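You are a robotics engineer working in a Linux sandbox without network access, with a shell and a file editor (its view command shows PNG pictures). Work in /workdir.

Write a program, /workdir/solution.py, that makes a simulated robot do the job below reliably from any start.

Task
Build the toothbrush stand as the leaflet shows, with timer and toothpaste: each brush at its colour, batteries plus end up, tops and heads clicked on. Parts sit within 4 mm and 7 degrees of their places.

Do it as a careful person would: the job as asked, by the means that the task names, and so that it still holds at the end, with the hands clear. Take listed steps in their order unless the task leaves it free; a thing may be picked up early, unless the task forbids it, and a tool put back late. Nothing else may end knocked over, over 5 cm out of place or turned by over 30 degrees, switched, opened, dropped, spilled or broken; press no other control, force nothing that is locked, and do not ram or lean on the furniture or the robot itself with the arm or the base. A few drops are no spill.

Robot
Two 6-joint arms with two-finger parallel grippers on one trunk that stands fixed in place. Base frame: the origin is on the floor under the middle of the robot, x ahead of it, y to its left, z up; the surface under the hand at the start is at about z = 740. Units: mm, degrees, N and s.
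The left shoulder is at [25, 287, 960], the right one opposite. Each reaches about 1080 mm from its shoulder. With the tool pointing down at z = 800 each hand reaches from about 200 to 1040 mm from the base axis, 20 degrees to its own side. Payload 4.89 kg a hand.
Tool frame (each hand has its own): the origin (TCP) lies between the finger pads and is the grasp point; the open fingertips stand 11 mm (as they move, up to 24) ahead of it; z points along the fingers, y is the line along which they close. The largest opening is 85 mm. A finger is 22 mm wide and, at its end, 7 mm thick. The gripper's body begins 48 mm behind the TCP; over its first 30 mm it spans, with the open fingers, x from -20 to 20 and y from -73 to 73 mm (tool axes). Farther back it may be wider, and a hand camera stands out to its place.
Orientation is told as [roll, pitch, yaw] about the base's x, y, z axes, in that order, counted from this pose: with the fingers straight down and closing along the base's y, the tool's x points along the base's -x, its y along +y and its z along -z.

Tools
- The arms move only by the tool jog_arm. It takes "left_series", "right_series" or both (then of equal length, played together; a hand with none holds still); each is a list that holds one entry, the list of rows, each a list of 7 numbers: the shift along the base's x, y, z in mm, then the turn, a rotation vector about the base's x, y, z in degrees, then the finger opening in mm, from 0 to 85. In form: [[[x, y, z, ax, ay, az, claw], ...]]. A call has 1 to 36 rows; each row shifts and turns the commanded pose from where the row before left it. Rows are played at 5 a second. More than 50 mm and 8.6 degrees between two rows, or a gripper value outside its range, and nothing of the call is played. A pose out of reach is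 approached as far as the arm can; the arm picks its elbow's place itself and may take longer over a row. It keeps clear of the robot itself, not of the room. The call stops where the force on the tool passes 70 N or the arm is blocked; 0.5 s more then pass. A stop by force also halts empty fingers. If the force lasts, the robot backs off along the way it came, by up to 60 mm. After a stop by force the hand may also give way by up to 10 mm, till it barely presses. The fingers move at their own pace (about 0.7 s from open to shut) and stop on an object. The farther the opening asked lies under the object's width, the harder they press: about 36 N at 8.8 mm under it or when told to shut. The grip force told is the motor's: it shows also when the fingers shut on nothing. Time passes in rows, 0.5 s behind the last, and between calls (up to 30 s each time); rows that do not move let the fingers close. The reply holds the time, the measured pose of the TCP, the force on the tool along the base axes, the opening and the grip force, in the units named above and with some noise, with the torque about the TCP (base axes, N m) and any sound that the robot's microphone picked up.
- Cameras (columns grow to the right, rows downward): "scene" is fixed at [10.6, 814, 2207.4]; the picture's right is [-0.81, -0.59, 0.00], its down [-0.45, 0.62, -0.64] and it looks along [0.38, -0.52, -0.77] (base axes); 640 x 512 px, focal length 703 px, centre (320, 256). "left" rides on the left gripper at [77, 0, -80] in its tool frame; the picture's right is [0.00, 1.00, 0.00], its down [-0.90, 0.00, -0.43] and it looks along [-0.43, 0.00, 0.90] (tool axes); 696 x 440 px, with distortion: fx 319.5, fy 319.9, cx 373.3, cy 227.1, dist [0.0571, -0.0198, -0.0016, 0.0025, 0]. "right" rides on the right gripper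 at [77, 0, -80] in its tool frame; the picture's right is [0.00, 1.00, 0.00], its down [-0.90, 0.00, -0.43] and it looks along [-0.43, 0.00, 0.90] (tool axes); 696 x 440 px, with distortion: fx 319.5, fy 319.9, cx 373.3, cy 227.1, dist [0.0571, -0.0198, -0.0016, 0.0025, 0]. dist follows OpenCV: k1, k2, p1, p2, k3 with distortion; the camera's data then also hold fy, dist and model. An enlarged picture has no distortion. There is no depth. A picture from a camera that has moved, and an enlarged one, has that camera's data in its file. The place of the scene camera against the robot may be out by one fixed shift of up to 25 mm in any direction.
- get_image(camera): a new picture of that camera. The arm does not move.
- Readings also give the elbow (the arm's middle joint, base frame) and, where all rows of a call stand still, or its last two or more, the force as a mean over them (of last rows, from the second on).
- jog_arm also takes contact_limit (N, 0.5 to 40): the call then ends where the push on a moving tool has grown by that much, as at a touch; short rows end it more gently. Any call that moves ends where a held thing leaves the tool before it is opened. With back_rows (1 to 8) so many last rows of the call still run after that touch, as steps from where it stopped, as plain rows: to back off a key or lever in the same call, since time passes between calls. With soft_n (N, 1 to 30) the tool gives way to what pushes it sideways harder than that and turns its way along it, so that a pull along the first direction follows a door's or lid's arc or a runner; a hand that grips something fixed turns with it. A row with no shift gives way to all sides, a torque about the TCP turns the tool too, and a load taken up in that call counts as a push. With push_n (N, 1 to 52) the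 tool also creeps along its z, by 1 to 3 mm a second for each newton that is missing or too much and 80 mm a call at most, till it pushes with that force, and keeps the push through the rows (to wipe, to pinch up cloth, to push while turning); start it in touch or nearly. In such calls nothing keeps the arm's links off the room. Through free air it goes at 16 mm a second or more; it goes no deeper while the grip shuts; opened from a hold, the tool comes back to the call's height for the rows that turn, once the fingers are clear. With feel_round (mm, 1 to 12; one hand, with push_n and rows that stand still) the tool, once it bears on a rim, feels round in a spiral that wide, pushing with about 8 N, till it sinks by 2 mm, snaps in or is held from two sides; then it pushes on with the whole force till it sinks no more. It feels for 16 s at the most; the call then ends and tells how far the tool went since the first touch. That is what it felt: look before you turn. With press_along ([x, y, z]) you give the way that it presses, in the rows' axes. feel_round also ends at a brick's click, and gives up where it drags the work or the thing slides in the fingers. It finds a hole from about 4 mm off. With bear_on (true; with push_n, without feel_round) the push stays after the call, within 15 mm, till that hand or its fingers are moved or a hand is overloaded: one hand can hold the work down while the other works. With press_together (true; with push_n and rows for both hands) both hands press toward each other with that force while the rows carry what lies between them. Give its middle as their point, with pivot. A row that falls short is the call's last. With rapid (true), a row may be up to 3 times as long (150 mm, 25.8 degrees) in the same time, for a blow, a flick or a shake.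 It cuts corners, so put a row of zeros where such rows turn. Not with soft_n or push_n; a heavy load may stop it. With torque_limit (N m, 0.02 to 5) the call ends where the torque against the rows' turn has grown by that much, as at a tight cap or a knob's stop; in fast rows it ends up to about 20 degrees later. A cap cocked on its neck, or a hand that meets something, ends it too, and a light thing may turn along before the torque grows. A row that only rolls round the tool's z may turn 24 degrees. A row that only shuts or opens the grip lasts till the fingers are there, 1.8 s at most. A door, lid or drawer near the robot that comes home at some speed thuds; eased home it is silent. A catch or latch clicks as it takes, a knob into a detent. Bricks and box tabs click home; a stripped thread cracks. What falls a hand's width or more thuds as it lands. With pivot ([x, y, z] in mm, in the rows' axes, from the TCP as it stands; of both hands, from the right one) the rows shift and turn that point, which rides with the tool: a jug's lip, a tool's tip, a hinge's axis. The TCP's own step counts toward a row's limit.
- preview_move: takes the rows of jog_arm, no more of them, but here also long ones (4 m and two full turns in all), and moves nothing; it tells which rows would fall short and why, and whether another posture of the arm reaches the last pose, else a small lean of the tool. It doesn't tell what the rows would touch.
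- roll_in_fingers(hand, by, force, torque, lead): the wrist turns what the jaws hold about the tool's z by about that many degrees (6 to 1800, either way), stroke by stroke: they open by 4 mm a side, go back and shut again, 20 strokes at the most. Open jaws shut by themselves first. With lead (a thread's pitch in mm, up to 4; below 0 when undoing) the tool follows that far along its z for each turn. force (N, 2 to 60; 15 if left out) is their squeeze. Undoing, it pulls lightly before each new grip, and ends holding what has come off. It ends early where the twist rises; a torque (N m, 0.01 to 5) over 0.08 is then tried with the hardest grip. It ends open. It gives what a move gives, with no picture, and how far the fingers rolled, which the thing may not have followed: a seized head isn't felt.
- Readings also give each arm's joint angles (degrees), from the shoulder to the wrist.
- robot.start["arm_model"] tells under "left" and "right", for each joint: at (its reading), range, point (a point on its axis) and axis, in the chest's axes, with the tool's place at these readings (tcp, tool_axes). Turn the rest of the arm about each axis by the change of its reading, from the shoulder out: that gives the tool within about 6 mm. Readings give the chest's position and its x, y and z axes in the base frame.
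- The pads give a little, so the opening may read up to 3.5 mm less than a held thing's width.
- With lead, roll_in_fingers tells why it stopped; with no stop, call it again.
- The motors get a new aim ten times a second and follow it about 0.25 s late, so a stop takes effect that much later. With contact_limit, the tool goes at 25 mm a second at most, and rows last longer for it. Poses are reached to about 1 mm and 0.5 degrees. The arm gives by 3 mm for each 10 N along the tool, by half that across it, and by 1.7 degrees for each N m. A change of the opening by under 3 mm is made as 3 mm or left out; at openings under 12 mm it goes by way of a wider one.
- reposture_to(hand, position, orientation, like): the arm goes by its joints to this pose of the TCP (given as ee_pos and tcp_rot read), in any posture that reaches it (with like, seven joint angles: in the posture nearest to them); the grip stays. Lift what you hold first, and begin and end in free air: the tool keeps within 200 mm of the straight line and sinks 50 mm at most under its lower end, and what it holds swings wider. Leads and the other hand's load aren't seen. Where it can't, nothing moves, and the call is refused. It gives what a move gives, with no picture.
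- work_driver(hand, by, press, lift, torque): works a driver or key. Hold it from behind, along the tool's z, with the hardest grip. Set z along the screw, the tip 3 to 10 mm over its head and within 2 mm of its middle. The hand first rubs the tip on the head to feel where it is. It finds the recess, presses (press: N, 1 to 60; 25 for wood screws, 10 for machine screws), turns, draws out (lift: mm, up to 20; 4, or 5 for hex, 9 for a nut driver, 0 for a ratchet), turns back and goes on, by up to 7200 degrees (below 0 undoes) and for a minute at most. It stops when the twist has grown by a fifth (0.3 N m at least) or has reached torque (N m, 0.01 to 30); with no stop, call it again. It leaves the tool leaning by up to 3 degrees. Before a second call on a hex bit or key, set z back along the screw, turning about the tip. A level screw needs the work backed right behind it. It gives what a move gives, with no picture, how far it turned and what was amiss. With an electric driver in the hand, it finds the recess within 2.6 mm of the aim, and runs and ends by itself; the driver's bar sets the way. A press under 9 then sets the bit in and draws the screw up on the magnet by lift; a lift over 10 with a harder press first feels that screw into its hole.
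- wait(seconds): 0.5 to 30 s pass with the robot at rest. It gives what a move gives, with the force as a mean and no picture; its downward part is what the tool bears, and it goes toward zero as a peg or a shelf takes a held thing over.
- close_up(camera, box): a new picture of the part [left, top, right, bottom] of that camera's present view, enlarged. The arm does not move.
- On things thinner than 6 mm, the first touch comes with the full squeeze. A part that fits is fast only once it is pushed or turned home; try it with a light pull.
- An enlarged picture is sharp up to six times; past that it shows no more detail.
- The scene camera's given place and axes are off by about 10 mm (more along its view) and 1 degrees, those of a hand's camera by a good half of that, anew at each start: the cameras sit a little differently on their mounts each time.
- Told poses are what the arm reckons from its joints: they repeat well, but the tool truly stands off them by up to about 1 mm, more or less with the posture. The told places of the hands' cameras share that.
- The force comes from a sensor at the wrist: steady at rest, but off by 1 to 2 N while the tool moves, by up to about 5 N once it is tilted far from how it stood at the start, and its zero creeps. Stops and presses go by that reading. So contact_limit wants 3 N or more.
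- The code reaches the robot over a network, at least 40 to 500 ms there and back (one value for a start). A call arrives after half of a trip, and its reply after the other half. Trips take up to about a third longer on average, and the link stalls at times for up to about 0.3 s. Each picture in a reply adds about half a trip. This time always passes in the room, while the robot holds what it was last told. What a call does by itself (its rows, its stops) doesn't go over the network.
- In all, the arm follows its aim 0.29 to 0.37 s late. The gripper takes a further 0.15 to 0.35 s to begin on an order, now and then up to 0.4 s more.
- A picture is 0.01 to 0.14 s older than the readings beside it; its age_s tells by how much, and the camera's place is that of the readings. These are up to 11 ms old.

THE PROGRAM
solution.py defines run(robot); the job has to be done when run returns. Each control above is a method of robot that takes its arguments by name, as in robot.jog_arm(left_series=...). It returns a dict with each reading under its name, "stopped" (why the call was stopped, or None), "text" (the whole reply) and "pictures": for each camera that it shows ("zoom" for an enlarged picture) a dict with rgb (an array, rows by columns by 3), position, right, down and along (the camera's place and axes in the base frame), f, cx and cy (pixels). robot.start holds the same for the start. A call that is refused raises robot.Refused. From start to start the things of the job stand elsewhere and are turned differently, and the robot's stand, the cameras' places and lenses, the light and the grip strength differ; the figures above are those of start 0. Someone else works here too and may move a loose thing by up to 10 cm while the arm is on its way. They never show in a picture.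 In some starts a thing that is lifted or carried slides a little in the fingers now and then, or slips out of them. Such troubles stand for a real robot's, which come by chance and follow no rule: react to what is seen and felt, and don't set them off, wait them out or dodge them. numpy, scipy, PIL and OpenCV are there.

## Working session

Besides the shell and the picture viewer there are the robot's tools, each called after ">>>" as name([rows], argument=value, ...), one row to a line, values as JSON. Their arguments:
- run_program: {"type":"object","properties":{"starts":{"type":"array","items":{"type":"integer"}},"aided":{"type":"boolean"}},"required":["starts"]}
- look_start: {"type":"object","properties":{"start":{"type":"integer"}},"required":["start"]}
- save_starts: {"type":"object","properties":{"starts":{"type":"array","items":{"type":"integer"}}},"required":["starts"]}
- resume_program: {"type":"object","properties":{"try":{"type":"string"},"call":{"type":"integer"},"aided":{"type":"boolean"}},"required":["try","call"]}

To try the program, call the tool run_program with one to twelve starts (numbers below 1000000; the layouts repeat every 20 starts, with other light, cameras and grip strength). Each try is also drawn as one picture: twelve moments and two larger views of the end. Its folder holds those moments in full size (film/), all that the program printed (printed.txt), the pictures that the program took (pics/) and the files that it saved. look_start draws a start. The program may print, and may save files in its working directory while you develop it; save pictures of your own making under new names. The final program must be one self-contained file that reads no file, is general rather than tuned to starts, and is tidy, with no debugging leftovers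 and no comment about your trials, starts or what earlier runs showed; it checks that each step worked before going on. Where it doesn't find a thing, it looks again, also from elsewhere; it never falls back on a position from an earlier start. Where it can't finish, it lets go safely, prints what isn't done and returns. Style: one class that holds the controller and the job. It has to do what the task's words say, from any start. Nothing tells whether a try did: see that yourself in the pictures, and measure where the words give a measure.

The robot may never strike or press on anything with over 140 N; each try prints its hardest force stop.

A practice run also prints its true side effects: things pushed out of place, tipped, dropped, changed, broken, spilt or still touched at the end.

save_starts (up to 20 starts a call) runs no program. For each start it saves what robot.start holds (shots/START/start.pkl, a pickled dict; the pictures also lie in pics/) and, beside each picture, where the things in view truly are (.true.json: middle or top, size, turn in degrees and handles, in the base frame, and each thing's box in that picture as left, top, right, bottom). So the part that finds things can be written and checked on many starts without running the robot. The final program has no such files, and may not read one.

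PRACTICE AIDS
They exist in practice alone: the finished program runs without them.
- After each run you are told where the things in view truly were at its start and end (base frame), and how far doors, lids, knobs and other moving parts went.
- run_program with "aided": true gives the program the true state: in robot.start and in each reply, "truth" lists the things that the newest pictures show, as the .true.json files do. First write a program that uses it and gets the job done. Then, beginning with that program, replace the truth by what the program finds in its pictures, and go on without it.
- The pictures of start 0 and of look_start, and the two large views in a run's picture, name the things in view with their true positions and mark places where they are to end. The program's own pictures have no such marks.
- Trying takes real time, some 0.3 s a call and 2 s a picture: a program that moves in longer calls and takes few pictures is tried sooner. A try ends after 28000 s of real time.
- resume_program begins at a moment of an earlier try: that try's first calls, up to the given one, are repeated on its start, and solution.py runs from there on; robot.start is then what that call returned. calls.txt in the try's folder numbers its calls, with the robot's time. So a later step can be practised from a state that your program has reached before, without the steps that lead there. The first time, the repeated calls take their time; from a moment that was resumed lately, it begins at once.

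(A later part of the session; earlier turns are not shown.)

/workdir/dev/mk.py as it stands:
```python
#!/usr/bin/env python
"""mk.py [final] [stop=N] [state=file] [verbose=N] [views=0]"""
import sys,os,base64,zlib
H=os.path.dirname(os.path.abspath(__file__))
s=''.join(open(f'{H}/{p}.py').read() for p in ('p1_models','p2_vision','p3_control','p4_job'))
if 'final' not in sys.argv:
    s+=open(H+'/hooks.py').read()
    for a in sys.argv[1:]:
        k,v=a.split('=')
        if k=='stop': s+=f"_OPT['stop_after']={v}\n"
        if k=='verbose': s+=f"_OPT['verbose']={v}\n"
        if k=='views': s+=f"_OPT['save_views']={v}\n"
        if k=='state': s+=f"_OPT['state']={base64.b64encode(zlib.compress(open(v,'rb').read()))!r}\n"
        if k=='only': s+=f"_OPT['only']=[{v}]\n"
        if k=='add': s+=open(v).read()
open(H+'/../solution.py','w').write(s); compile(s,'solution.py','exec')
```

View /tmp/m.png

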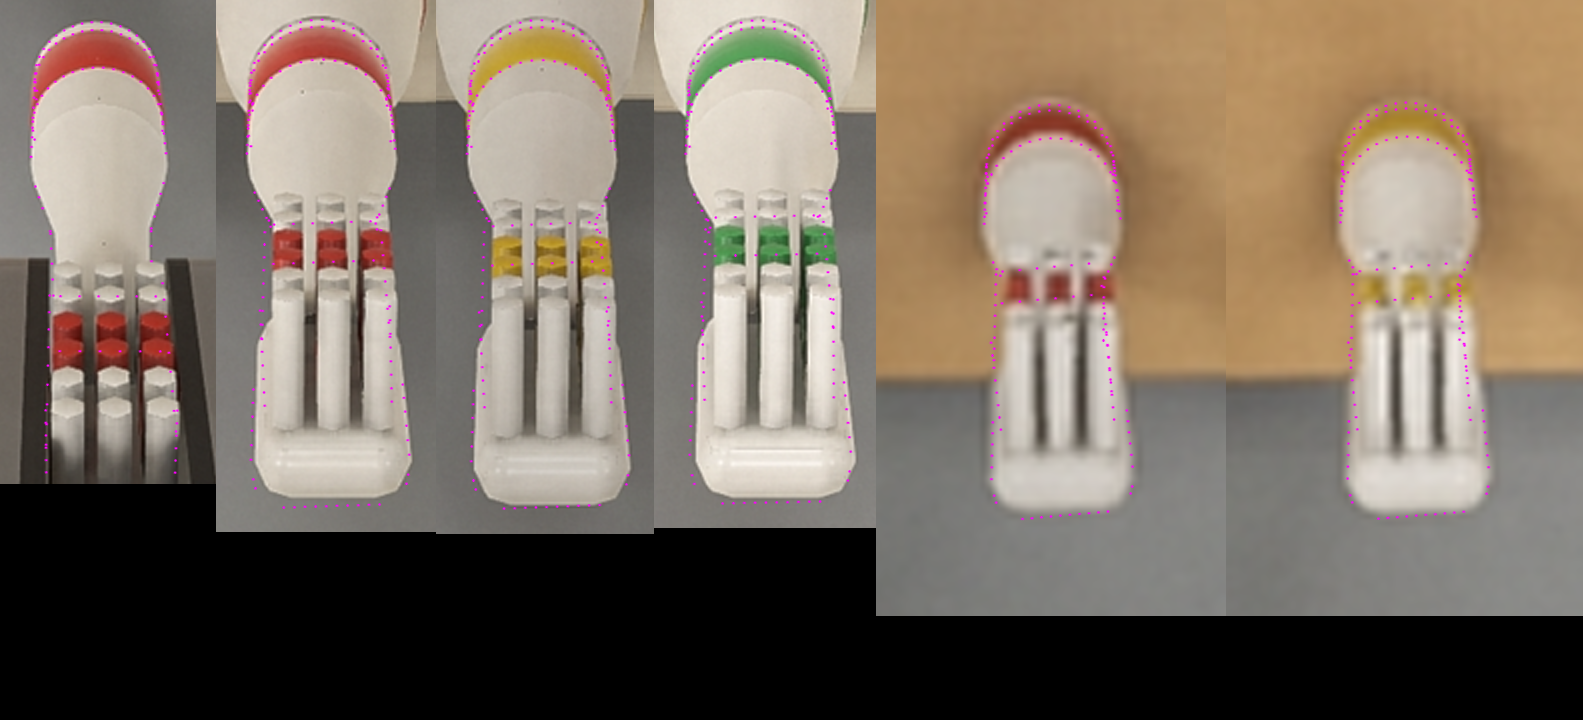

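```bash
cd /workdir; ls; wc -l dev/p*.py dev/hooks.py dev/mk.py; cat dev/p1_models.py
```

```text
brief.sh
dev
last.sh
mont.py
pics
runs
shots
show_truth.py
solution.py
start0
t2.py
  339 dev/p1_models.py
  465 dev/p2_vision.py
  263 dev/p3_control.py
  436 dev/p4_job.py
   96 dev/hooks.py
   16 dev/mk.py
 1615 total
"""Build the toothbrush stand that the leaflet shows, with two arms and their hand cameras.

Parts are found by matching coloured models to survey pictures and measured by fitting the
models' edges to close-ups. Each is measured again in the fingers, fitted by touch and checked.
Units are mm, degrees and N. A pose is a 4 x 4 matrix. A part's frame has its origin in the
middle of its foot and z up; the stand's x runs from red to blue and its dots face -y.
"""
import contextlib
import itertools
import re
from types import SimpleNamespace

import cv2
import numpy as np
from scipy.interpolate import interp1d
from scipy.optimize import least_squares
from scipy.spatial.transform import Rotation

HANDS = ("left", "right")
COLOURS = ("red", "yellow", "green", "blue")
SLOTS = dict(zip(COLOURS, (-82.5, -27.5, 27.5, 82.5)))
HUES = {"red": (3, 9), "orange": (22, 5.5), "wood": (31, 7), "yellow": (47, 8), "green": (120, 28),
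        "teal": (176, 17), "blue": (216, 14), "purple": (265, 22)}
TABLE = 740.0
RACK_HEIGHT = 12.0
DOT_Y = -29.55
CAMERA_PLACE = np.array([77.0, 0.0, -80.0])
CAMERA_AXES = np.array([[0.0, -0.9027, -0.4303], [1.0, 0.0, 0.0], [0.0, -0.4303, 0.9027]])
TOOL_DOWN = np.diag([-1.0, 1.0, -1.0, 1.0])
OPEN, ROOMY = 85.0, 15.0
MARGINS = (16.0, 8.0)  # how much wider than a part the fingers open to take it: if there is room, and if not
JOINT_MARGINS = np.array([8, 8, 0, 15, 8, 8, 3])
ARM_RADII = np.array([80] * 7 + [50])  # along the forearm, at the wrist and at the flange
ROW_SHIFT, ROW_TURN = 46.0, 8.0
RUN_UP = np.array([3, 3, 6, 0, 0, 1.5])
TOUCH, FIRM = 4.0, 40.0
FOUND = 0.22
ATTEMPTS = 10
SCAN_OFFSETS = (0.0, -70.0, 70.0)
PARKED = {"left": np.array([480.0, 520.0, 1100.0, 0.0, 0.0]), "right": np.array([480.0, -520.0, 1100.0, 0.0, 0.0])}
SURVEY = {"left": [(460, 60), (670, 60), (670, 360), (460, 360)],
          "right": [(460, -460), (670, -460), (670, -200), (460, -200)]}
CALIBRATION = [(0, 290, -80, -15), (-50, 270, -10, -42), (50, 270, 0, -5), (0, 290, 80, -15), (50, 250, 30, -30),
               (-40, 330, 0, -20)]  # place along the stand, distance, yaw, tilt
# By kind: the fingertips' height on the part, its width there, how far under its width the fingers are
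# sent, and the way from first meeting its host to its seat. A battery drops the last of that way.
HANDLING = {kind: SimpleNamespace(tips=tips, width=width, bite=bite, depth=depth, drop=7.5 * (kind == "battery"),
                                  clicks=kind in ("top", "head"))
            for kind, (tips, width, bite, depth) in {
                "liner": (21.5, 40, OPEN, 20), "barrel": (30, 23, OPEN, 28), "battery": (32, 14.2, OPEN, 38),
                "top": (16, 23, OPEN, 20), "head": (48, 10.5, OPEN, 18), "timer": (60, 25, 6, 20),
                "paste": (105, 7, 7, 20)}.items()}
DROOPS = {"top": 1.0, "head": 1.0, "paste": 7.5}  # how far a lying part's axis dips
LEAFLET_AXES = np.array([[0.492, 0.0, 0.870], [0.0, 1.0, 0.0]])
RAY_STEPS = np.r_[0.8, 1.5, 2.5, np.arange(4.0, 130.0, 3.5)]


# ---------------------------------------------------------------- geometry

def shift(x=0.0, y=0.0, z=0.0):
    pose = np.eye(4)
    pose[:3, 3] = x, y, z
    return pose


def turn(x=0.0, y=0.0, z=0.0):
    """The pose that turns by this rotation vector."""
    pose = np.eye(4)
    pose[:3, :3] = cv2.Rodrigues(np.radians([x, y, z]))[0]
    return pose


def twist(six):
    return shift(*six[:3]) @ turn(*six[3:])


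def difference(goal, pose):
    """The shift and the rotation vector, in the base's axes, that take a pose to the goal."""
    rotation = Rotation.from_matrix(goal[:3, :3] @ pose[:3, :3].T)
    return np.r_[goal[:3, 3] - pose[:3, 3], rotation.as_rotvec(degrees=True)]


def advance(pose, six):
    return shift(*pose[:3, 3] + six[:3]) @ turn(*six[3:]) @ shift(*-pose[:3, 3]) @ pose


def inverse(pose):
    return np.linalg.inv(pose)


def apply(pose, points):
    return np.asarray(points, float) @ pose[:3, :3].T + pose[:3, 3]


def unit(vectors):
    return vectors / np.maximum(np.linalg.norm(vectors, axis=-1, keepdims=True), 1e-9)


def wrap(angle):
    return (angle + 180.0) % 360.0 - 180.0


def bearing(vector):
    return float(np.degrees(np.arctan2(vector[1], vector[0])))


def lean(pose):
    """The angle between a pose's z and the vertical."""
    return float(np.degrees(np.arccos(np.clip(pose[2, 2], -1.0, 1.0))))


def tool_pose(aim):
    """The pose of an aim: x, y, z, the yaw that the camera looks toward, and the fingers' tilt to that side."""
    return shift(*aim[:3]) @ turn(z=aim[3]) @ turn(y=-aim[4]) @ TOOL_DOWN


def tool_angles(pose):
    return np.array([bearing(pose[:3, 1]) - 90, np.degrees(np.arctan2(-pose[2, 0], -pose[2, 2]))])


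def eased(rows):
    """Shares of a way that takes so many rows at full speed, with a soft start and end."""
    time = np.linspace(0, 1, int(np.ceil(1.5 * rows + 0.8)) + 1)[1:]
    return time ** 2 * (3 - 2 * time)


def stairs(start, end, step):
    """Heights from below the start down to the end, at most a step apart."""
    return list(np.linspace(start, end, int(np.ceil(max(start - end, 0) / step)) + 1)[1:])


def straight(start, goal):
    """The poses, a row each, of the straight way to a goal."""
    way = difference(goal, start)
    rows = max(np.linalg.norm(way[:3]) / ROW_SHIFT, np.linalg.norm(way[3:]) / ROW_TURN)
    return [advance(start, share * way) for share in eased(rows)]


def grid(*axes):
    return np.array(list(itertools.product(*axes)), float)


def ramp(values, low, high):
    return np.clip((values - low) / (high - low), 0.0, 1.0)


# ---------------------------------------------------------------- models

def circle(z, radius, x=0.0, y=0.0, count=40):
    """Points of a level circle, each followed by its tangent."""
    angle = (np.arange(count) + 0.5) * 2 * np.pi / count
    cos, sin = np.cos(angle), np.sin(angle)
    return np.c_[x + radius * cos, y + radius * sin, z + 0 * cos, -sin, cos, 0 * cos]


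def line(start, end, count):
    """Points of a straight edge, each followed by its tangent."""
    start, end = np.array(start, float), np.array(end, float)
    along = (np.arange(count)[:, None] + 0.5) / count
    return np.c_[start + along * (end - start), np.tile(unit(end - start), (count, 1))]


def rectangle(z, half_x, half_y, corner=3.0):
    sides = []
    for side in (-1, 1):
        sides.append(line([corner - half_x, side * half_y, z], [half_x - corner, side * half_y, z], 40))
        sides.append(line([side * half_x, corner - half_y, z], [side * half_x, half_y - corner, z], 14))
    return np.vstack(sides)


def section(z, half_x, paint, half_y=None, y=0.0, power=2.0):
    """A level cut through a part, a superellipse; its paint holds up to the next cut."""
    return (z, half_x, half_x if half_y is None else half_y, y, power), paint


def loft(sections, edges, *marks):
    """A part's model: surface samples, sharp edges, and the middles of its coloured marks."""
    rows = np.array([row for row, _ in sections], float)
    paints = [paint for _, paint in sections]
    closed = np.vstack([rows[0] * [1, 0, 0, 1, 1], rows, rows[-1] * [1, 0, 0, 1, 1]])
    angle = (np.arange(48) + 0.5) * np.pi / 24
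    cos, sin = np.cos(angle), np.sin(angle)

    def ring(z, half_x, half_y, y, power):
        scale = (np.abs(cos) ** power + np.abs(sin) ** power) ** (-1 / power)
        return np.c_[half_x * scale * cos, y + half_y * scale * sin, z + 0 * cos]

    points, rises, labels = [], [], []
    for low, high, paint in zip(closed, closed[1:], paints[:1] + paints):
        low, high = ring(*low), ring(*high)
        count = int(np.ceil(np.linalg.norm(high - low, axis=1).max() / 2.5))
        for step in range(count):
            points.append(low + (step + 0.5) / count * (high - low))
            rises.append((high - low) / count)
            labels.append(paint)
    points, rises = np.array(points), np.array(rises)
    faces = np.cross(np.roll(points, -1, 1) - np.roll(points, 1, 1), rises) / 2
    return SimpleNamespace(
        rows=rows, height=rows[-1, 0], points=points, rises=unit(rises), faces=faces,
        paints=np.repeat(np.array(labels)[:, None], len(angle), 1), edges=np.vstack(edges),
        cloud=np.vstack([points[::2, ::4].reshape(-1, 3), points[-1, :1]]),
        marks=np.array(marks, float), is_round=bool(np.all(rows[:, 1] == rows[:, 2])))


def slab(half_x, half_y, height, edges):
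    """The model of a box, which is measured by the sharp edges of its top alone."""
    xs, ys = (np.linspace(-half, half, int(half / 4) + 1) for half in (half_x, half_y))
    return SimpleNamespace(
        rows=np.array([[z, half_x, half_y, 0.0, 30.0] for z in (0.0, height)]), height=height,
        points=None, edges=np.vstack(edges), cloud=grid(xs, ys, [0, height / 2, height]), is_round=False)


MODELS = {
    "stand": slab(175, 40, 26, [rectangle(26, 110.5, 20.55), circle(26, 13.95, -143), circle(26, 17.55, 143)]
                  + [circle(26, 5.57, x, DOT_Y, 24) for x in SLOTS.values()]),
    "liner": slab(110, 20, 32, [rectangle(31.3, 109.6, 19.6, 6)]
                  + [circle(32, 13.15, x) for x in SLOTS.values()]),
    "barrel": loft([section(0, 11.5, "own"), section(50, 11.5, "own"), section(50, 9.25, "own"),
                    section(58, 9.25, "own")],
                   [circle(0.4, 11.3), circle(50, 11.5), circle(58, 9.25), circle(58, 8.1)], (0, 0, 33)),
    "battery": loft([section(0, 7.1, "own"), section(34.5, 7.1, "white"), section(48.7, 7.1, "any"),
                     section(48.7, 2.5, "any"), section(50.3, 2.5, "any")],
                    [circle(0.3, 7.1), circle(34.5, 7.1), circle(48.7, 7.1)], (0, 0, 17)),
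    "top": loft([section(0, 11.5, "white"), section(22, 11.5, "own"), section(40, 11.4, "white"),
                 section(57, 9.2, "white"), section(65, 7.0, "white"), section(65, 1.6, "any"),
                 section(82, 1.6, "any"), section(83, 0.8, "any")],
                [circle(0, 11.5), circle(22, 11.5), circle(40, 11.4), circle(65, 7.0)], (0, 0, 31)),
    "head": loft([section(0, 6.5, "white"), section(2, 6.5, "own"), section(11, 6.5, "white"),
                  section(19, 6.5, "white"), section(30, 4.5, "white"), section(52, 3.7, "white")]
                 + [section(z, 4.2, paint, 7, -4.5, 6)
                    for z, paint in [(52, "white"), (58.5, "any"), (65, "white"), (71.3, "white")]]
                 + [section(71.3, 5.25, "white", 2.5, 0, 4), section(74, 4.9, "white", 2.1, 0, 4)],
                 [circle(0, 6.5), circle(2, 6.5), circle(11, 6.5), line([-3.5, 2.2, 73.6], [3.5, 2.2, 73.6], 10)]
                 + [line([x, -11, 70], [x, -3, 70], 8) for x in (-4.2, 4.2)]
                 + [line([x, 0, 60], [x, 0, 72], 6) for x in (-5.25, 5.25)]
                 + [line([-4, -11.5, z], [4, -11.5, z], 6) for z in (58.5, 65)],
                 (0, 0, 6.5), (0, -9, 62)),
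    "timer": loft([section(0, 12.5, "own"), section(12, 12.5, "own"), section(12, 11.7, "any"),
                   section(73, 11.7, "any"), section(73, 12.5, "own"), section(85, 12.5, "own")],
                  [circle(0.4, 12.3), circle(12, 12.5), circle(73, 12.5), circle(84.6, 12.3)], (0, 0, 82)),
    "paste": loft([section(0, 16, "own"), section(20, 16, "any"), section(20, 15.6, "white"),
                   section(35, 17, "white", 14.1), section(57, 19, "label", 11.2), section(76, 20.6, "white", 8.2),
                   section(113, 24, "white", 1.3), section(120, 24, "white", 1.2, 0, 4)],
                  [circle(0.4, 15.9), circle(20, 15.6)] + [line([-23, y, 120], [23, y, 120], 20) for y in (-1.1, 1.1)],
                  (0, 0, 10), (0, 0, 66)),
}
MODELS["head"].paints[(MODELS["head"].paints == "any") & (MODELS["head"].points[..., 1] < -3)] = "tuft"
MODELS["paste"].paints[(MODELS["paste"].paints == "label") & (abs(MODELS["paste"].points[..., 0]) < 12)] = "own"


def new_thing(kind, colour=None, host=None, seat=None):
    """A thing that has not been found yet; it belongs at the pose seat in the frame of its host."""
    return SimpleNamespace(kind=kind, colour=colour, model=MODELS[kind], handling=HANDLING.get(kind),
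                           pose=None, host=host, seat=seat, fitted=False)


def moved(thing, pose):
    return SimpleNamespace(**{**vars(thing), "pose": pose})


def spins(part, step):
    """The turns about its own axis that leave a part the same."""
    return range(0, 360, step if part.model.is_round else 360 if part.kind == "head" else 180)


def name(part):
    if part.kind == "battery":
        return f"the battery of the {part.host.colour} brush"
    return f"the {part.colour} {part.kind}" if part.colour in COLOURS else f"the {part.kind}"


def inside(thing, points, skin=0.35):
    """Which points lie deeper than the skin within a thing."""
    local, rows = apply(inverse(thing.pose), points), thing.model.rows
    z = local[..., 2]
    half_x, half_y, y, power = (np.interp(z, rows[:, 0], rows[:, k]) for k in range(1, 5))
    across = np.abs(local[..., 0]) / np.maximum(half_x - skin, 0.01)
    deep = np.abs(local[..., 1] - y) / np.maximum(half_y - skin, 0.01)
    within = np.minimum(across, 2) ** power + np.minimum(deep, 2) ** power < 1
    return within & (z > skin) & (z < thing.model.height - skin)


def cloud(thing):
    return apply(thing.pose, thing.model.cloud)


def middle(thing):
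    return apply(thing.pose, [0, 0, thing.model.height / 2])


def fingertip(opening):
    """How far the fingertips stand ahead of the TCP; the fingers swing on 57 mm links."""
    return np.sqrt(57.15 ** 2 - (opening / 2 - 6.2) ** 2) - 32.6


def hand_boxes(opening):
    """The hand as boxes (low and high corner) in the tool frame; the first six are the fingers."""
    tip, gap = fingertip(opening), opening / 2
    finger = [[-11, gap, tip - 38, 11, gap + 7.5, tip], [-9, gap + 7, tip - 42, 9, gap + 13.5, tip - 6],
              [-16, gap + 2, tip - 66, 16, gap + 33, tip - 39]]
    mirrored = [[x0, -y1, z0, x1, -y0, z1] for x0, y0, z0, x1, y1, z1 in finger]
    links = max(56.0, gap + 34)
    body = [[-20, -links, -70, 20, links, -46], [-20, -links - 11, -103, 20, links + 11, -58],
            [-38, -38, -330, 38, 38, -102], [-56, -19, -121, -30, 19, -82], [38, -22, -127, 99, 22, -82]]
    return np.array(finger + mirrored + body, float).reshape(-1, 2, 3)


def width_between(part, tool):
    """A part's width between the pads of a hand at this pose."""
    surface = part.model.cloud if part.model.points is None else part.model.points.reshape(-1, 3)
    x, y, z = apply(inverse(tool) @ part.pose, surface).T
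    reached = (np.abs(x) < 11) & (z < fingertip(part.handling.width)) & (z > -14)
    return float(np.ptp(y[reached])) if reached.any() else part.handling.width


def box_gap(boxes, points):
    """The least distance from the points to the boxes."""
    beyond = np.maximum(np.maximum(boxes[:, :1] - points, points - boxes[:, 1:]), 0.0)
    return float(np.sqrt((beyond ** 2).sum(-1).min())) if len(points) else np.inf


def nearby(points, place):
    return points[np.linalg.norm(points - place, axis=1) < 300]


def box_free(thing, obstacles):
    """Whether the obstacles keep well clear of the box around a thing."""
    box = np.array([[thing.model.cloud.min(0), thing.model.cloud.max(0)]])
    return box_gap(box, apply(inverse(thing.pose), nearby(obstacles, middle(thing)))) > 10


def corners(boxes):
    return np.vstack([grid(*box.T) for box in boxes])


def line_gap(start, end, points):
    """The least distance from the points to a straight stretch."""
    share = np.clip((points - start) @ (end - start) / np.sum((end - start) ** 2), 0, 1)
    return float(np.linalg.norm(points - start - share[:, None] * (end - start), axis=1).min(initial=np.inf))
```

```bash
cd /workdir; cat dev/p2_vision.py
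```

```text
# ---------------------------------------------------------------- pictures

def make_view(picture, tool, opening, camera):
    """An undistorted picture with its tool pose; camera holds the hand's mount and table grey."""
    return SimpleNamespace(rgb=picture["rgb"], focal=picture["f"], tool=tool, opening=opening, camera=camera,
                           centre=np.array([picture["cx"], picture["cy"]]) - 0.5, maps={},
                           smooth=cv2.GaussianBlur(picture["rgb"].astype(np.float32), (0, 0), 0.9))


def table_grey(views):
    """The table's colour in these pictures: that of most of their colourless pixels."""
    pixels = np.vstack([view.rgb[60:280:4, 100:600:4].reshape(-1, 3) for view in views]).astype(float)
    return np.median(pixels[(pixels.min(1) > 0.72 * pixels.max(1)) & (pixels.max(1) > 40)], axis=0)


def mount_pose(error):
    """The camera's pose in the tool frame, given the six errors of its mount."""
    nominal = shift(*CAMERA_PLACE)
    nominal[:3, :3] = CAMERA_AXES
    return nominal @ twist(error)


def eye(view):
    return apply(view.tool, view.camera.mount[:3, 3])


def project(view, points):
    local = apply(inverse(view.tool @ view.camera.mount), points)
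    return local[..., :2] / np.maximum(local[..., 2:], 1.0) * view.focal + view.centre


def rays(view, pixels):
    flat = (np.asarray(pixels, float) - view.centre) / view.focal
    return unit(np.concatenate([flat, np.ones_like(flat[..., :1])], -1) @ (view.tool @ view.camera.mount)[:3, :3].T)


def at_height(view, pixels, z):
    """Where the rays through these pixels cross the level z."""
    way, start = rays(view, pixels), eye(view)
    return start + way * (z - start[2]) / np.minimum(way[..., 2:], -0.05)


def sample(image, pixels, mode=cv2.INTER_LINEAR):
    pixels = pixels.astype(np.float32)
    return cv2.remap(image, pixels[..., 0], pixels[..., 1], mode)


def behind_fingers(view, points, margin):
    boxes = hand_boxes(view.opening)[:7] + np.array([-margin, margin])[:, None]
    start = apply(inverse(view.tool), points)
    way = view.camera.mount[:3, 3] - start + 1e-9
    low, high = (boxes[:, :1] - start) / way, (boxes[:, 1:] - start) / way
    enter, leave = np.minimum(low, high).max(-1), np.maximum(low, high).min(-1)
    return ((enter < leave) & (leave > 0)).any(0)


def hidden(view, points, things, steps=RAY_STEPS):
    """Which points the things hide from the camera."""
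    path = points[:, None] + unit(eye(view) - points)[:, None] * steps[:, None]
    result = np.zeros(len(points), bool)
    for thing in things:
        if len(points) and np.linalg.norm(path[::4, ::4] - middle(thing), axis=-1).min() < \
                thing.model.height / 2 + thing.model.rows[:, 1].max() + 15:
            result |= inside(thing, path).any(1)
    return result


def colour_maps(view):
    """How surely (0 to 255) each pixel shows each colour, or "white", or is "clear" of the fingers."""
    if not view.maps:
        height, width = view.rgb.shape[:2]
        pixels = grid(np.linspace(0, height, 56), np.linspace(0, width, 88))[:, ::-1]
        free = ~behind_fingers(view, eye(view) + 300 * rays(view, pixels), 3.0)
        maps = {"clear": cv2.resize(free.reshape(56, 88).astype(np.float32), (width, height)) * view.rgb.any(-1)}
        balanced = view.smooth * (0.47 / view.camera.grey).astype(np.float32)
        hue, saturation, value = cv2.split(cv2.cvtColor(balanced, cv2.COLOR_RGB2HSV))
        maps["white"] = ramp(saturation, 0.3, 0.2) * (0.3 * ramp(value, 0.22, 0.32) + 0.7 * ramp(value, 0.5, 0.62))
        for colour, (centre, spread) in HUES.items():
            faintest = 0.33 if centre < 60 else 0.2
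            maps[colour] = (ramp(np.abs(wrap(hue - centre)), 1.3 * spread, 0.8 * spread) * ramp(value, 0.03, 0.08)
                            * ramp(saturation, faintest - 0.08, faintest + 0.08))
        view.maps = {colour: (255 * values).astype(np.uint8) for colour, values in maps.items()}
    return view.maps


def shade(view, colour, pixels):
    return sample(colour_maps(view)[colour], pixels) / np.float32(255)


def blobs(view, colour):
    """The middles of a colour's patches, in pixels."""
    mask = (np.minimum(colour_maps(view)[colour], colour_maps(view)["clear"]) > 127).astype(np.uint8)
    _, _, stats, centres = cv2.connectedComponentsWithStats(mask)
    side = np.sqrt(stats[1:, cv2.CC_STAT_AREA]) / view.focal
    return centres[1:][(side > 0.008) & (side < 0.45)]


# ---------------------------------------------------------------- finding things by their colours

def magnification(view, point):
    """Pixels to the mm at a point; 0 if it lies outside the picture."""
    size = np.array(view.rgb.shape[1::-1])
    in_picture = np.all(np.abs(project(view, point) - size / 2) < size / 2 + 30)
    return in_picture * view.focal / np.linalg.norm(point - eye(view))


def likeness(views, thing, moves, others=()):
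    """How well the pictures show a part's colours (0 to 1) after each of these shifts."""
    model, pick = thing.model, (slice(None, None, 2), slice(None, None, 4))
    points = apply(thing.pose, model.points[pick].reshape(-1, 3))
    faces, paints = model.faces[pick].reshape(-1, 3) @ thing.pose[:3, :3].T, model.paints[pick].ravel()
    light = 0.3 + 0.7 * ramp(unit(faces)[:, 2], 0.2, 0.8)
    centre = apply(thing.pose, model.marks[0])
    halo = centre + circle(0, model.rows[0, 1] + 12, count=12)[:, :3]
    shown = {paint: np.zeros(len(moves)) for paint in {"own", "tuft", "white"} & set(paints) | {"halo"}}
    seen = {paint: np.zeros(len(moves)) for paint in shown}
    for view in views:
        detail = magnification(view, centre) ** 2
        if not detail:
            continue
        area = (faces * unit(eye(view) - points)).sum(1)
        area[area > 0] *= ~hidden(view, points[area > 0], [thing, *others], RAY_STEPS[::2])
        for paint in shown:
            chosen = (area > 0) & (paints == paint)
            spots, weights = (halo, np.ones(len(halo))) if paint == "halo" else (points[chosen], area[chosen])
            if len(spots):
                pixels = project(view, spots + moves[:, None])
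                weights = shade(view, "clear", pixels) * weights * detail
                values = shade(view, "white" if paint == "white" else thing.colour, pixels)
                if paint == "white":
                    values = np.minimum(values / light[chosen], 1.0)
                shown[paint] += (weights * values).sum(1)
                seen[paint] += weights.sum(1)
    share = {paint: shown[paint] / (seen[paint] + 1.5) for paint in shown}
    if "tuft" in share:
        share["own"] = 0.5 * share["own"] + 0.5 * share["tuft"] + 0.1 * share["own"] * 1.5 / (seen["tuft"] + 1.5)
    return share["own"] * share.get("white", 1.0) * (1 - share["halo"] ** 2)


def tint(views, colour, points):
    """The share of the pictures that show a colour at any of the points, among those that see them."""
    shown = seen = 0.0
    for view in views:
        pixels = project(view, points[None])
        clear = shade(view, "clear", pixels) * magnification(view, points.mean(0)) ** 2
        shown += (clear * shade(view, colour, pixels)).max()
        seen += clear.mean()
    return shown / (seen + 0.05)


def erase(views, colours, points):
    """Takes colours out of the pictures within the outline of the points, as a known thing explains them."""
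    for view, colour in itertools.product(views, colours):
        hull = cv2.convexHull(np.clip(project(view, points), -5000, 5000).astype(np.int32))
        cv2.fillConvexPoly(colour_maps(view)[colour], hull, 0)
        cv2.polylines(colour_maps(view)[colour], [hull], True, 0, 5)


def explain(views, thing):
    """Takes a known thing's colour out of the pictures; green has a yellow fringe against wood."""
    if thing.colour:
        erase(views, [thing.colour] + ["yellow"] * (thing.colour == "green"), cloud(thing))


def rest_poses(kind, tumbled):
    """How a part rests at the start, or, if it may have tumbled, also lying and on top of other things."""
    model, poses = MODELS[kind], []
    yaws = [0] if model.is_round else range(0, 360 if kind == "head" else 180, 30)
    rolls = {"paste": [90], "head": [0, 90, 180, 270]}.get(kind, [0])
    for floor in (0, 14, 32) if tumbled else [RACK_HEIGHT * (kind == "head")]:
        poses += [shift(z=TABLE + floor) @ turn(z=yaw) for yaw in yaws]
        if tumbled or kind == "top":
            poses += [shift(z=TABLE + floor + model.rows[0, 1]) @ turn(z=heading) @ turn(y=90 + DROOPS.get(kind, 0))
                      @ turn(z=roll) for heading in range(0, 360, 20) for roll in rolls]
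    return poses


def climb(views, thing, others, free=False):
    """Shifts and turns a part to where its colours fit best; if free, it may also rise and tip. Gives that fit."""
    score, upright = 0.0, lean(thing.pose) < 10
    for step, swing in [(3.0, 15.0)] * 2 * free + [(2.5, 10.0), (1.5, 5.0), (0.7, 2.5)]:
        moves = grid(*[np.arange(-2, 3) * step] * 2, np.arange(-free, free + 1) * step)
        axes = [] if thing.model.is_round and upright else [np.array([0, 0, 1.0])]
        axes += [unit(np.cross(thing.pose[:3, 2], [0, 0, 1]))] if free and not upright else []
        pivot, trials = shift(*apply(thing.pose, thing.model.marks[0])), []
        for angles in [np.zeros(3)] + [side * swing * axis for axis in axes for side in (-1, 1)]:
            trial = moved(thing, pivot @ turn(*angles) @ inverse(pivot) @ thing.pose)
            scores = likeness(views, trial, moves, others)
            trials.append((scores.max(), shift(*moves[scores.argmax()]) @ trial.pose))
        score, thing.pose = max(trials, key=lambda trial: trial[0])
    return score


def judge(views, thing, others, free=False):
    """Refines a guess at a part's pose by colours and then by edges; gives how well both bear it out."""
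    colours = climb(views, thing, others, free)
    nearest = sorted(views, key=lambda view: -magnification(view, middle(thing)))[:4]
    spread = np.array([1.5, 1.5, 1.5, 4, 4, 4]) * [1, 1, free, *[free and lean(thing.pose) > 10] * 2, 1] + 0.01
    return colours ** 0.5 * fit_edges(nearest, thing, spread, others=others) if colours > 0.1 else 0.0


def search_part(views, part, others, rests, area, scenery, free):
    """The best match, as (score, pose), for a part in any of these rest poses at any patch of its colour.

    Patches outside the area are passed over, and so are those that the scenery, older pictures, also shows.
    """
    if not views:
        return 0.0, None
    trials, moves = [], grid(*[np.arange(-8, 9, 4.0)] * 2, [0])
    patches = [(view, blobs(view, part.colour)) for view in views]
    for mark in part.model.marks:
        for height, poses in itertools.groupby(rests, lambda pose: round(apply(pose, [0, 0, mark[2]])[2])):
            poses = list(poses)
            seeds = np.vstack([at_height(view, pixels, height) for view, pixels in patches])
            while len(seeds):
                near = np.linalg.norm(seeds - seeds[0], axis=1) < 10
                seed, seeds = seeds[near].mean(0), seeds[~near]
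                if (not within(area, seed) or tint(views, part.colour, seed + moves) < 0.3
                        or tint(scenery, part.colour, seed + moves) > 0.5 or any(inside(other, seed) for other in others)):
                    continue
                guesses = [moved(part, shift(*(seed - apply(pose, mark))[:2]) @ pose) for pose in poses]
                scores = np.array([likeness(views, guess, moves) for guess in guesses])
                order = np.argsort(-scores.max(1))
                reversed_ones = [k for k in order if np.sum(poses[k][:3, :3] * poses[order[0]][:3, :3]) < 0]
                for k in [order[0], *reversed_ones[:1]]:
                    trials.append((scores[k].max(), moved(part, shift(*moves[scores[k].argmax()]) @ guesses[k].pose)))
    trials = sorted(trials, key=lambda trial: -trial[0])[:5]
    results = [(judge(views, trial, others, free), trial.pose) for score, trial in trials if score > 0.4 * trials[0][0]]
    return max(results, key=lambda result: result[0], default=(0.0, None))


def overhead(views, colour, z, area=None):
    """A plan of the workplace at the level z (rows along x, 2 mm each): where the pictures show a colour."""
    xs, ys = np.meshgrid(np.arange(150.0, 1150.0, 2), np.arange(-900.0, 900.0, 2), indexing="ij")
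    points, shown, seen = np.stack([xs, ys, np.full_like(xs, z)], -1), 0.0, 0.0
    for view in views:
        pixels = project(view, points)
        weight = shade(view, "clear", pixels) * (400 / np.linalg.norm(points - eye(view), axis=-1)) ** 2
        shown, seen = shown + weight * shade(view, colour, pixels), seen + weight
    plan = (shown / (seen + 0.02)).astype(np.float32)
    if area is not None:
        plan *= cv2.fillConvexPoly(np.zeros_like(plan), ((area - points[0, 0, :2]) / 2)[..., ::-1].astype(np.int32), 1.0)
    return plan, points


def match_plan(plan, points, pattern, half, yaws):
    """The score and level pose at which a pattern, a function of local x and y, fits a plan best."""
    xs, ys = np.meshgrid(*[np.arange(-half, half + 1, 2.0)] * 2, indexing="ij")
    results = []
    for yaw in yaws:
        cos, sin = np.cos(np.radians(yaw)), np.sin(np.radians(yaw))
        kernel = pattern(cos * xs + sin * ys, cos * ys - sin * xs).astype(np.float32)
        kernel = np.where(kernel > 0, kernel / kernel[kernel > 0].sum(), kernel / -kernel[kernel < 0].sum())
        fit = cv2.filter2D(plan, -1, kernel, borderType=cv2.BORDER_REPLICATE)
        place = points[np.unravel_index(fit.argmax(), fit.shape)]
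        results.append((float(fit.max()), shift(*place) @ turn(z=yaw)))
    return max(results, key=lambda result: result[0])


def search_liner(views):
    """The liner: a white bar with darker holes and a darker surround."""
    def pattern(x, y):
        hole = np.min([np.hypot(x - slot, y) for slot in SLOTS.values()], 0)
        outside = np.maximum(abs(x) - 110, abs(y) - 20)
        return 1.0 * ((outside < -2) & (hole > 14)) - 3.0 * (hole < 12) - 1.0 * ((outside > 3) & (outside < 12))
    plan, points = overhead(views, "white", TABLE + 32)
    score, pose = match_plan(plan, points, pattern, 126, range(0, 180, 3))
    return score, shift(z=-32) @ pose


def search_leaflet(views, others):
    """The foot of the leaflet: a long white edge that faces the robot."""
    def pattern(x, y):
        return 1.0 * ((abs(y) < 205) & (x > 2) & (x < 60)) - 1.0 * (
            ((abs(y) < 205) & (x < -2) & (x > -24)) | ((abs(abs(y) - 245) < 15) & (abs(x - 15) < 15)))
    plan, points = overhead(views, "white", TABLE + 3)
    for other in others:
        plan[inside(other, points + [0, 0, 10], -25.0)] = 0.3
    return match_plan(np.maximum(plan, 0.3), points, pattern, 266, range(-60, 61, 3))


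def search_table(views):
    """The outline of the table's top: the hull of the largest colourless patch."""
    plan, points = overhead(views, "white", TABLE)
    mask = cv2.morphologyEx((plan > 0.2).astype(np.uint8), cv2.MORPH_OPEN, np.ones((9, 9), np.uint8))
    _, labels, stats, _ = cv2.connectedComponentsWithStats(mask)
    patch = labels == 1 + stats[1:, cv2.CC_STAT_AREA].argmax()
    return cv2.convexHull(points[patch][:, :2].astype(np.float32))


def within(hull, point, margin=0.0):
    return cv2.pointPolygonTest(hull, (float(point[0]), float(point[1])), True) > margin


def search_rack(views, area):
    """The rack with the heads: of the two wooden bars, the one that has more white above it."""
    def pattern(x, y):
        outside = np.maximum(abs(x) - 90, abs(y) - 23)
        return 1.0 * (outside < -2) - 1.0 * ((outside > 5) & (outside < 14))
    plan, points = overhead(views, "wood", TABLE + RACK_HEIGHT, area)
    white, bars = overhead(views, "white", TABLE + RACK_HEIGHT + 66)[0], []
    for _ in range(2):
        pose = match_plan(plan, points, pattern, 110, range(0, 180, 4))[1]
        local = np.abs(apply(inverse(pose), points))
        plan[(local[..., 0] < 100) & (local[..., 1] < 35)] = 0.0
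        bars.append((np.percentile(white[(local[..., 0] < 75) & (local[..., 1] < 12)], 90), pose))
    return max(bars, key=lambda bar: bar[0])[1]


def search_stand(views):
    """The stand, from its row of dots: every two dots suggest a pose that the others must bear out."""
    dots = np.array([[x, DOT_Y, 26.0] for x in SLOTS.values()])
    between = np.array([[x, y, 26.0] for x in (-143, -110, -55, 0, 55, 110, 143) for y in (DOT_Y, -DOT_Y)])
    best = (0.0, None)
    for view in views:
        spots = [at_height(view, blobs(view, colour), TABLE + 26) for colour in COLOURS]
        for i, j in itertools.combinations(range(4), 2):
            for first, second in itertools.product(spots[i], spots[j]):
                if abs(np.linalg.norm(second - first) / (dots[j, 0] - dots[i, 0]) - 1) > 0.07:
                    continue
                pose = (shift(*(first + second) / 2) @ turn(z=bearing(second - first))
                        @ shift(*-(dots[i] + dots[j]) / 2))
                misses = [np.linalg.norm(seen - dot, axis=1).min(initial=99.0)
                          for seen, dot in zip(spots, apply(pose, dots))]
                stone = shade(view, "white", project(view, apply(pose, between))[None]).mean()
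                score = float(np.mean(ramp(np.array(misses), 7.0, 1.0)) * (0.5 + 0.5 * stone))
                best = max(best, (score, pose), key=lambda result: result[0])
    return best


def search_patches(views, colour, area):
    """Points on each flat thing of a colour that is wider than any part."""
    plan, points = overhead(views, colour, TABLE + 14, area)
    mask = cv2.morphologyEx((plan > 0.4).astype(np.uint8), cv2.MORPH_CLOSE, np.ones((7, 7), np.uint8))
    mask = cv2.morphologyEx(mask, cv2.MORPH_OPEN, cv2.getStructuringElement(cv2.MORPH_ELLIPSE, (17, 17)))
    count, labels, stats, _ = cv2.connectedComponentsWithStats(mask)
    return [points[::3, ::3][labels[::3, ::3] == label] + [0, 0, 4] for label in range(1, count)
            if stats[label, cv2.CC_STAT_AREA] > 800]


# ---------------------------------------------------------------- measuring things by their edges

def outline(view, thing, others):
    """The visible points of a thing's edges and silhouette, and their tangents."""
    model, edges = thing.model, thing.model.edges
    if model.points is not None:
        facing = (model.faces * (apply(inverse(thing.pose), eye(view)) - model.points)).sum(-1)
        after = np.roll(facing, -1, 1)
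        level, k = np.nonzero((facing * after < 0) & (np.abs(model.rises[..., 2]) > 0.5))
        share = (facing[level, k] / (facing[level, k] - after[level, k]))[:, None]
        points = (1 - share) * model.points[level, k] + share * np.roll(model.points, -1, 1)[level, k]
        edges = np.vstack([edges, np.c_[points, model.rises[level, k]]])
    points, tangents = apply(thing.pose, edges[:, :3]), edges[:, 3:] @ thing.pose[:3, :3].T
    pixels, size = project(view, points), np.array(view.rgb.shape[1::-1])
    keep = np.all((pixels > 5) & (pixels < size - 6), axis=1) & ~behind_fingers(view, points, 0.7)
    keep[keep] = ~hidden(view, points[keep], [thing, *others])
    return points[keep], tangents[keep]


def edge_profiles(view, points, tangents, reach):
    """How sharply the picture changes across each outline point, up to reach mm to either side."""
    pixels = project(view, points)
    along = unit(project(view, points + 0.05 * tangents) - pixels)
    normals = along[:, ::-1] * [-1, 1]
    scale = view.focal / apply(inverse(view.tool @ view.camera.mount), points.mean(0))[2]
    half = int(max(2.5, reach * scale) * 2) + 2
    steps = np.arange(-half, half + 1) * 0.5
    across = pixels[:, None] + steps[:, None] * normals[:, None]
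    colours = sum(sample(view.smooth, across + side * along[:, None], cv2.INTER_CUBIC) for side in (-1.5, 0, 1.5))
    sharpness = np.linalg.norm(colours[:, 2:] - colours[:, :-2], axis=-1) * 40 / view.camera.grey.mean()
    return SimpleNamespace(points=points, pixels=pixels, normals=normals, scale=scale,
                           steps=steps[1:-1], sharpness=sharpness)


def nearest_edges(profiles, expected, width):
    """For each profile, the place in pixels of the likeliest edge near the expected one, or NaN."""
    left, centre, right = (profiles.sharpness[:, k:k + len(profiles.steps) - 2] for k in range(3))
    places = profiles.steps[1:-1] + 0.25 * (left - right) / np.minimum(left - 2 * centre + right, -1e-6)
    merit = np.sqrt(np.minimum(centre, 25)) * np.exp(-((places - expected[:, None]) / width) ** 2)
    merit = np.where((centre > left) & (centre >= right) & (centre > 2.5), merit, 0.0)
    return np.where(merit.max(1) > 0.1, places[np.arange(len(places)), merit.argmax(1)], np.nan)


def fit_edges(views, thing, spread, pivot=None, others=(), reach=3.0):
    """Moves a thing so that its outline lies on the pictures' edges; gives the share that does.

    spread holds the expected error of its pose, as three shifts and three turns of the pivot pose.
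    """
    pivot = shift(*middle(thing)) if pivot is None else pivot
    start, spread, error, share = thing.pose, np.array(spread, float), np.zeros(6), 0.0
    for stage, span in enumerate((reach, reach / 2, 1.0, 0.7)):
        found = []
        for view in views:
            points, tangents = outline(view, thing, others)
            if len(points) > 8:
                profiles = edge_profiles(view, points, tangents, span)
                nudged = [apply(pivot @ twist(0.01 * axis) @ inverse(pivot), points) for axis in np.eye(6)]
                profiles.slopes = ((project(view, np.array(nudged)) - profiles.pixels) * profiles.normals).sum(-1).T * 100
                found.append(profiles)
        if not found:
            return 0.0
        step = best_guess(found, spread, reach) if stage == 0 else np.zeros(6)
        slopes = np.vstack([profiles.slopes / profiles.scale for profiles in found])
        for width in (1.0, 0.7, 0.5, 0.5):
            gaps = np.concatenate([nearest_edges(p, p.slopes @ step, max(1.5, width * p.scale)) / p.scale for p in found])
            weights = np.nan_to_num(1 / (1 + ((gaps - slopes @ step) / (0.4 * width)) ** 2)) / 0.5 ** 2
            step = np.linalg.solve((slopes.T * weights) @ slopes + np.diag(spread ** -2),
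                                   (slopes.T * weights) @ np.nan_to_num(gaps) - error / spread ** 2)
        error += step
        thing.pose = pivot @ twist(error) @ inverse(pivot) @ start
        limit = np.concatenate([np.full(len(p.points), max(0.35, 0.7 / p.scale)) for p in found])
        share = float(np.mean(np.abs(gaps - slopes @ step) < limit))
    return share


def best_guess(found, spread, reach):
    """Of many random small moves, the one that lays the most outline points on edges."""
    guesses = np.random.default_rng(0).normal(size=(3000, 6)) * np.minimum(spread, [reach / 2] * 3 + [2 * reach] * 3)
    guesses[:1000] *= 0.4
    merit = 0.0
    for profiles in found:
        edges = np.sqrt(np.minimum(profiles.sharpness, 16))
        edges[:, [0, -1]] = edges.mean()
        index = np.clip(np.rint((guesses @ profiles.slopes.T - profiles.steps[0]) * 2), 0, edges.shape[1] - 1)
        merit = merit + edges[np.arange(len(edges)), index.astype(int)].sum(1)
    return guesses[np.argmax(merit)]


def calibrate(views, stand):
    """Finds a hand camera's mount and the stand's pose from pictures of the stand.

    Gives the share of the stand's edges that the worst picture bears out; 0 if too few show it.
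    """
    camera, start, solution = views[0].camera, stand.pose, np.zeros(10)
    spread = np.array([6, 6, 6, 0.7, 0.7, 0.7, 50, 50, 0.6, 50])

    def set_up(values):
        camera.mount = mount_pose(values[:6])
        stand.pose = shift(*values[6:9]) @ shift(z=TABLE - start[2, 3]) @ start @ turn(z=values[9])

    def misses(values):
        set_up(values)
        return [((project(view, apply(stand.pose, local)) - seen) * normals).sum(-1) / scale
                for view, local, seen, normals, scale in matches]

    matches = []
    for view in views:
        alone = moved(stand, search_stand([view])[1])
        if alone.pose is None or np.abs(difference(alone.pose, start)).max() > 30 or \
                fit_edges([view], alone, [3, 3, 10, 1.5, 1.5, 1.5], reach=4.0) < 0.5:
            continue
        profiles = edge_profiles(view, *outline(view, alone, ()), 1.0)
        gaps = nearest_edges(profiles, np.zeros(len(profiles.points)), 2.0)
        good = np.isfinite(gaps)
        seen = profiles.pixels[good] + gaps[good, None] * profiles.normals[good]
        matches.append((view, apply(inverse(alone.pose), profiles.points[good]), seen,
                        profiles.normals[good], profiles.scale))
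    if len(matches) < 4:
        return 0.0
    for loss in ("linear", "cauchy"):
        solution = least_squares(lambda values: np.concatenate([*misses(values), values / spread]),
                                 solution, loss=loss, f_scale=0.4).x
    return float(np.median([np.mean(np.abs(gaps) < 0.6) for gaps in misses(solution)]))
```

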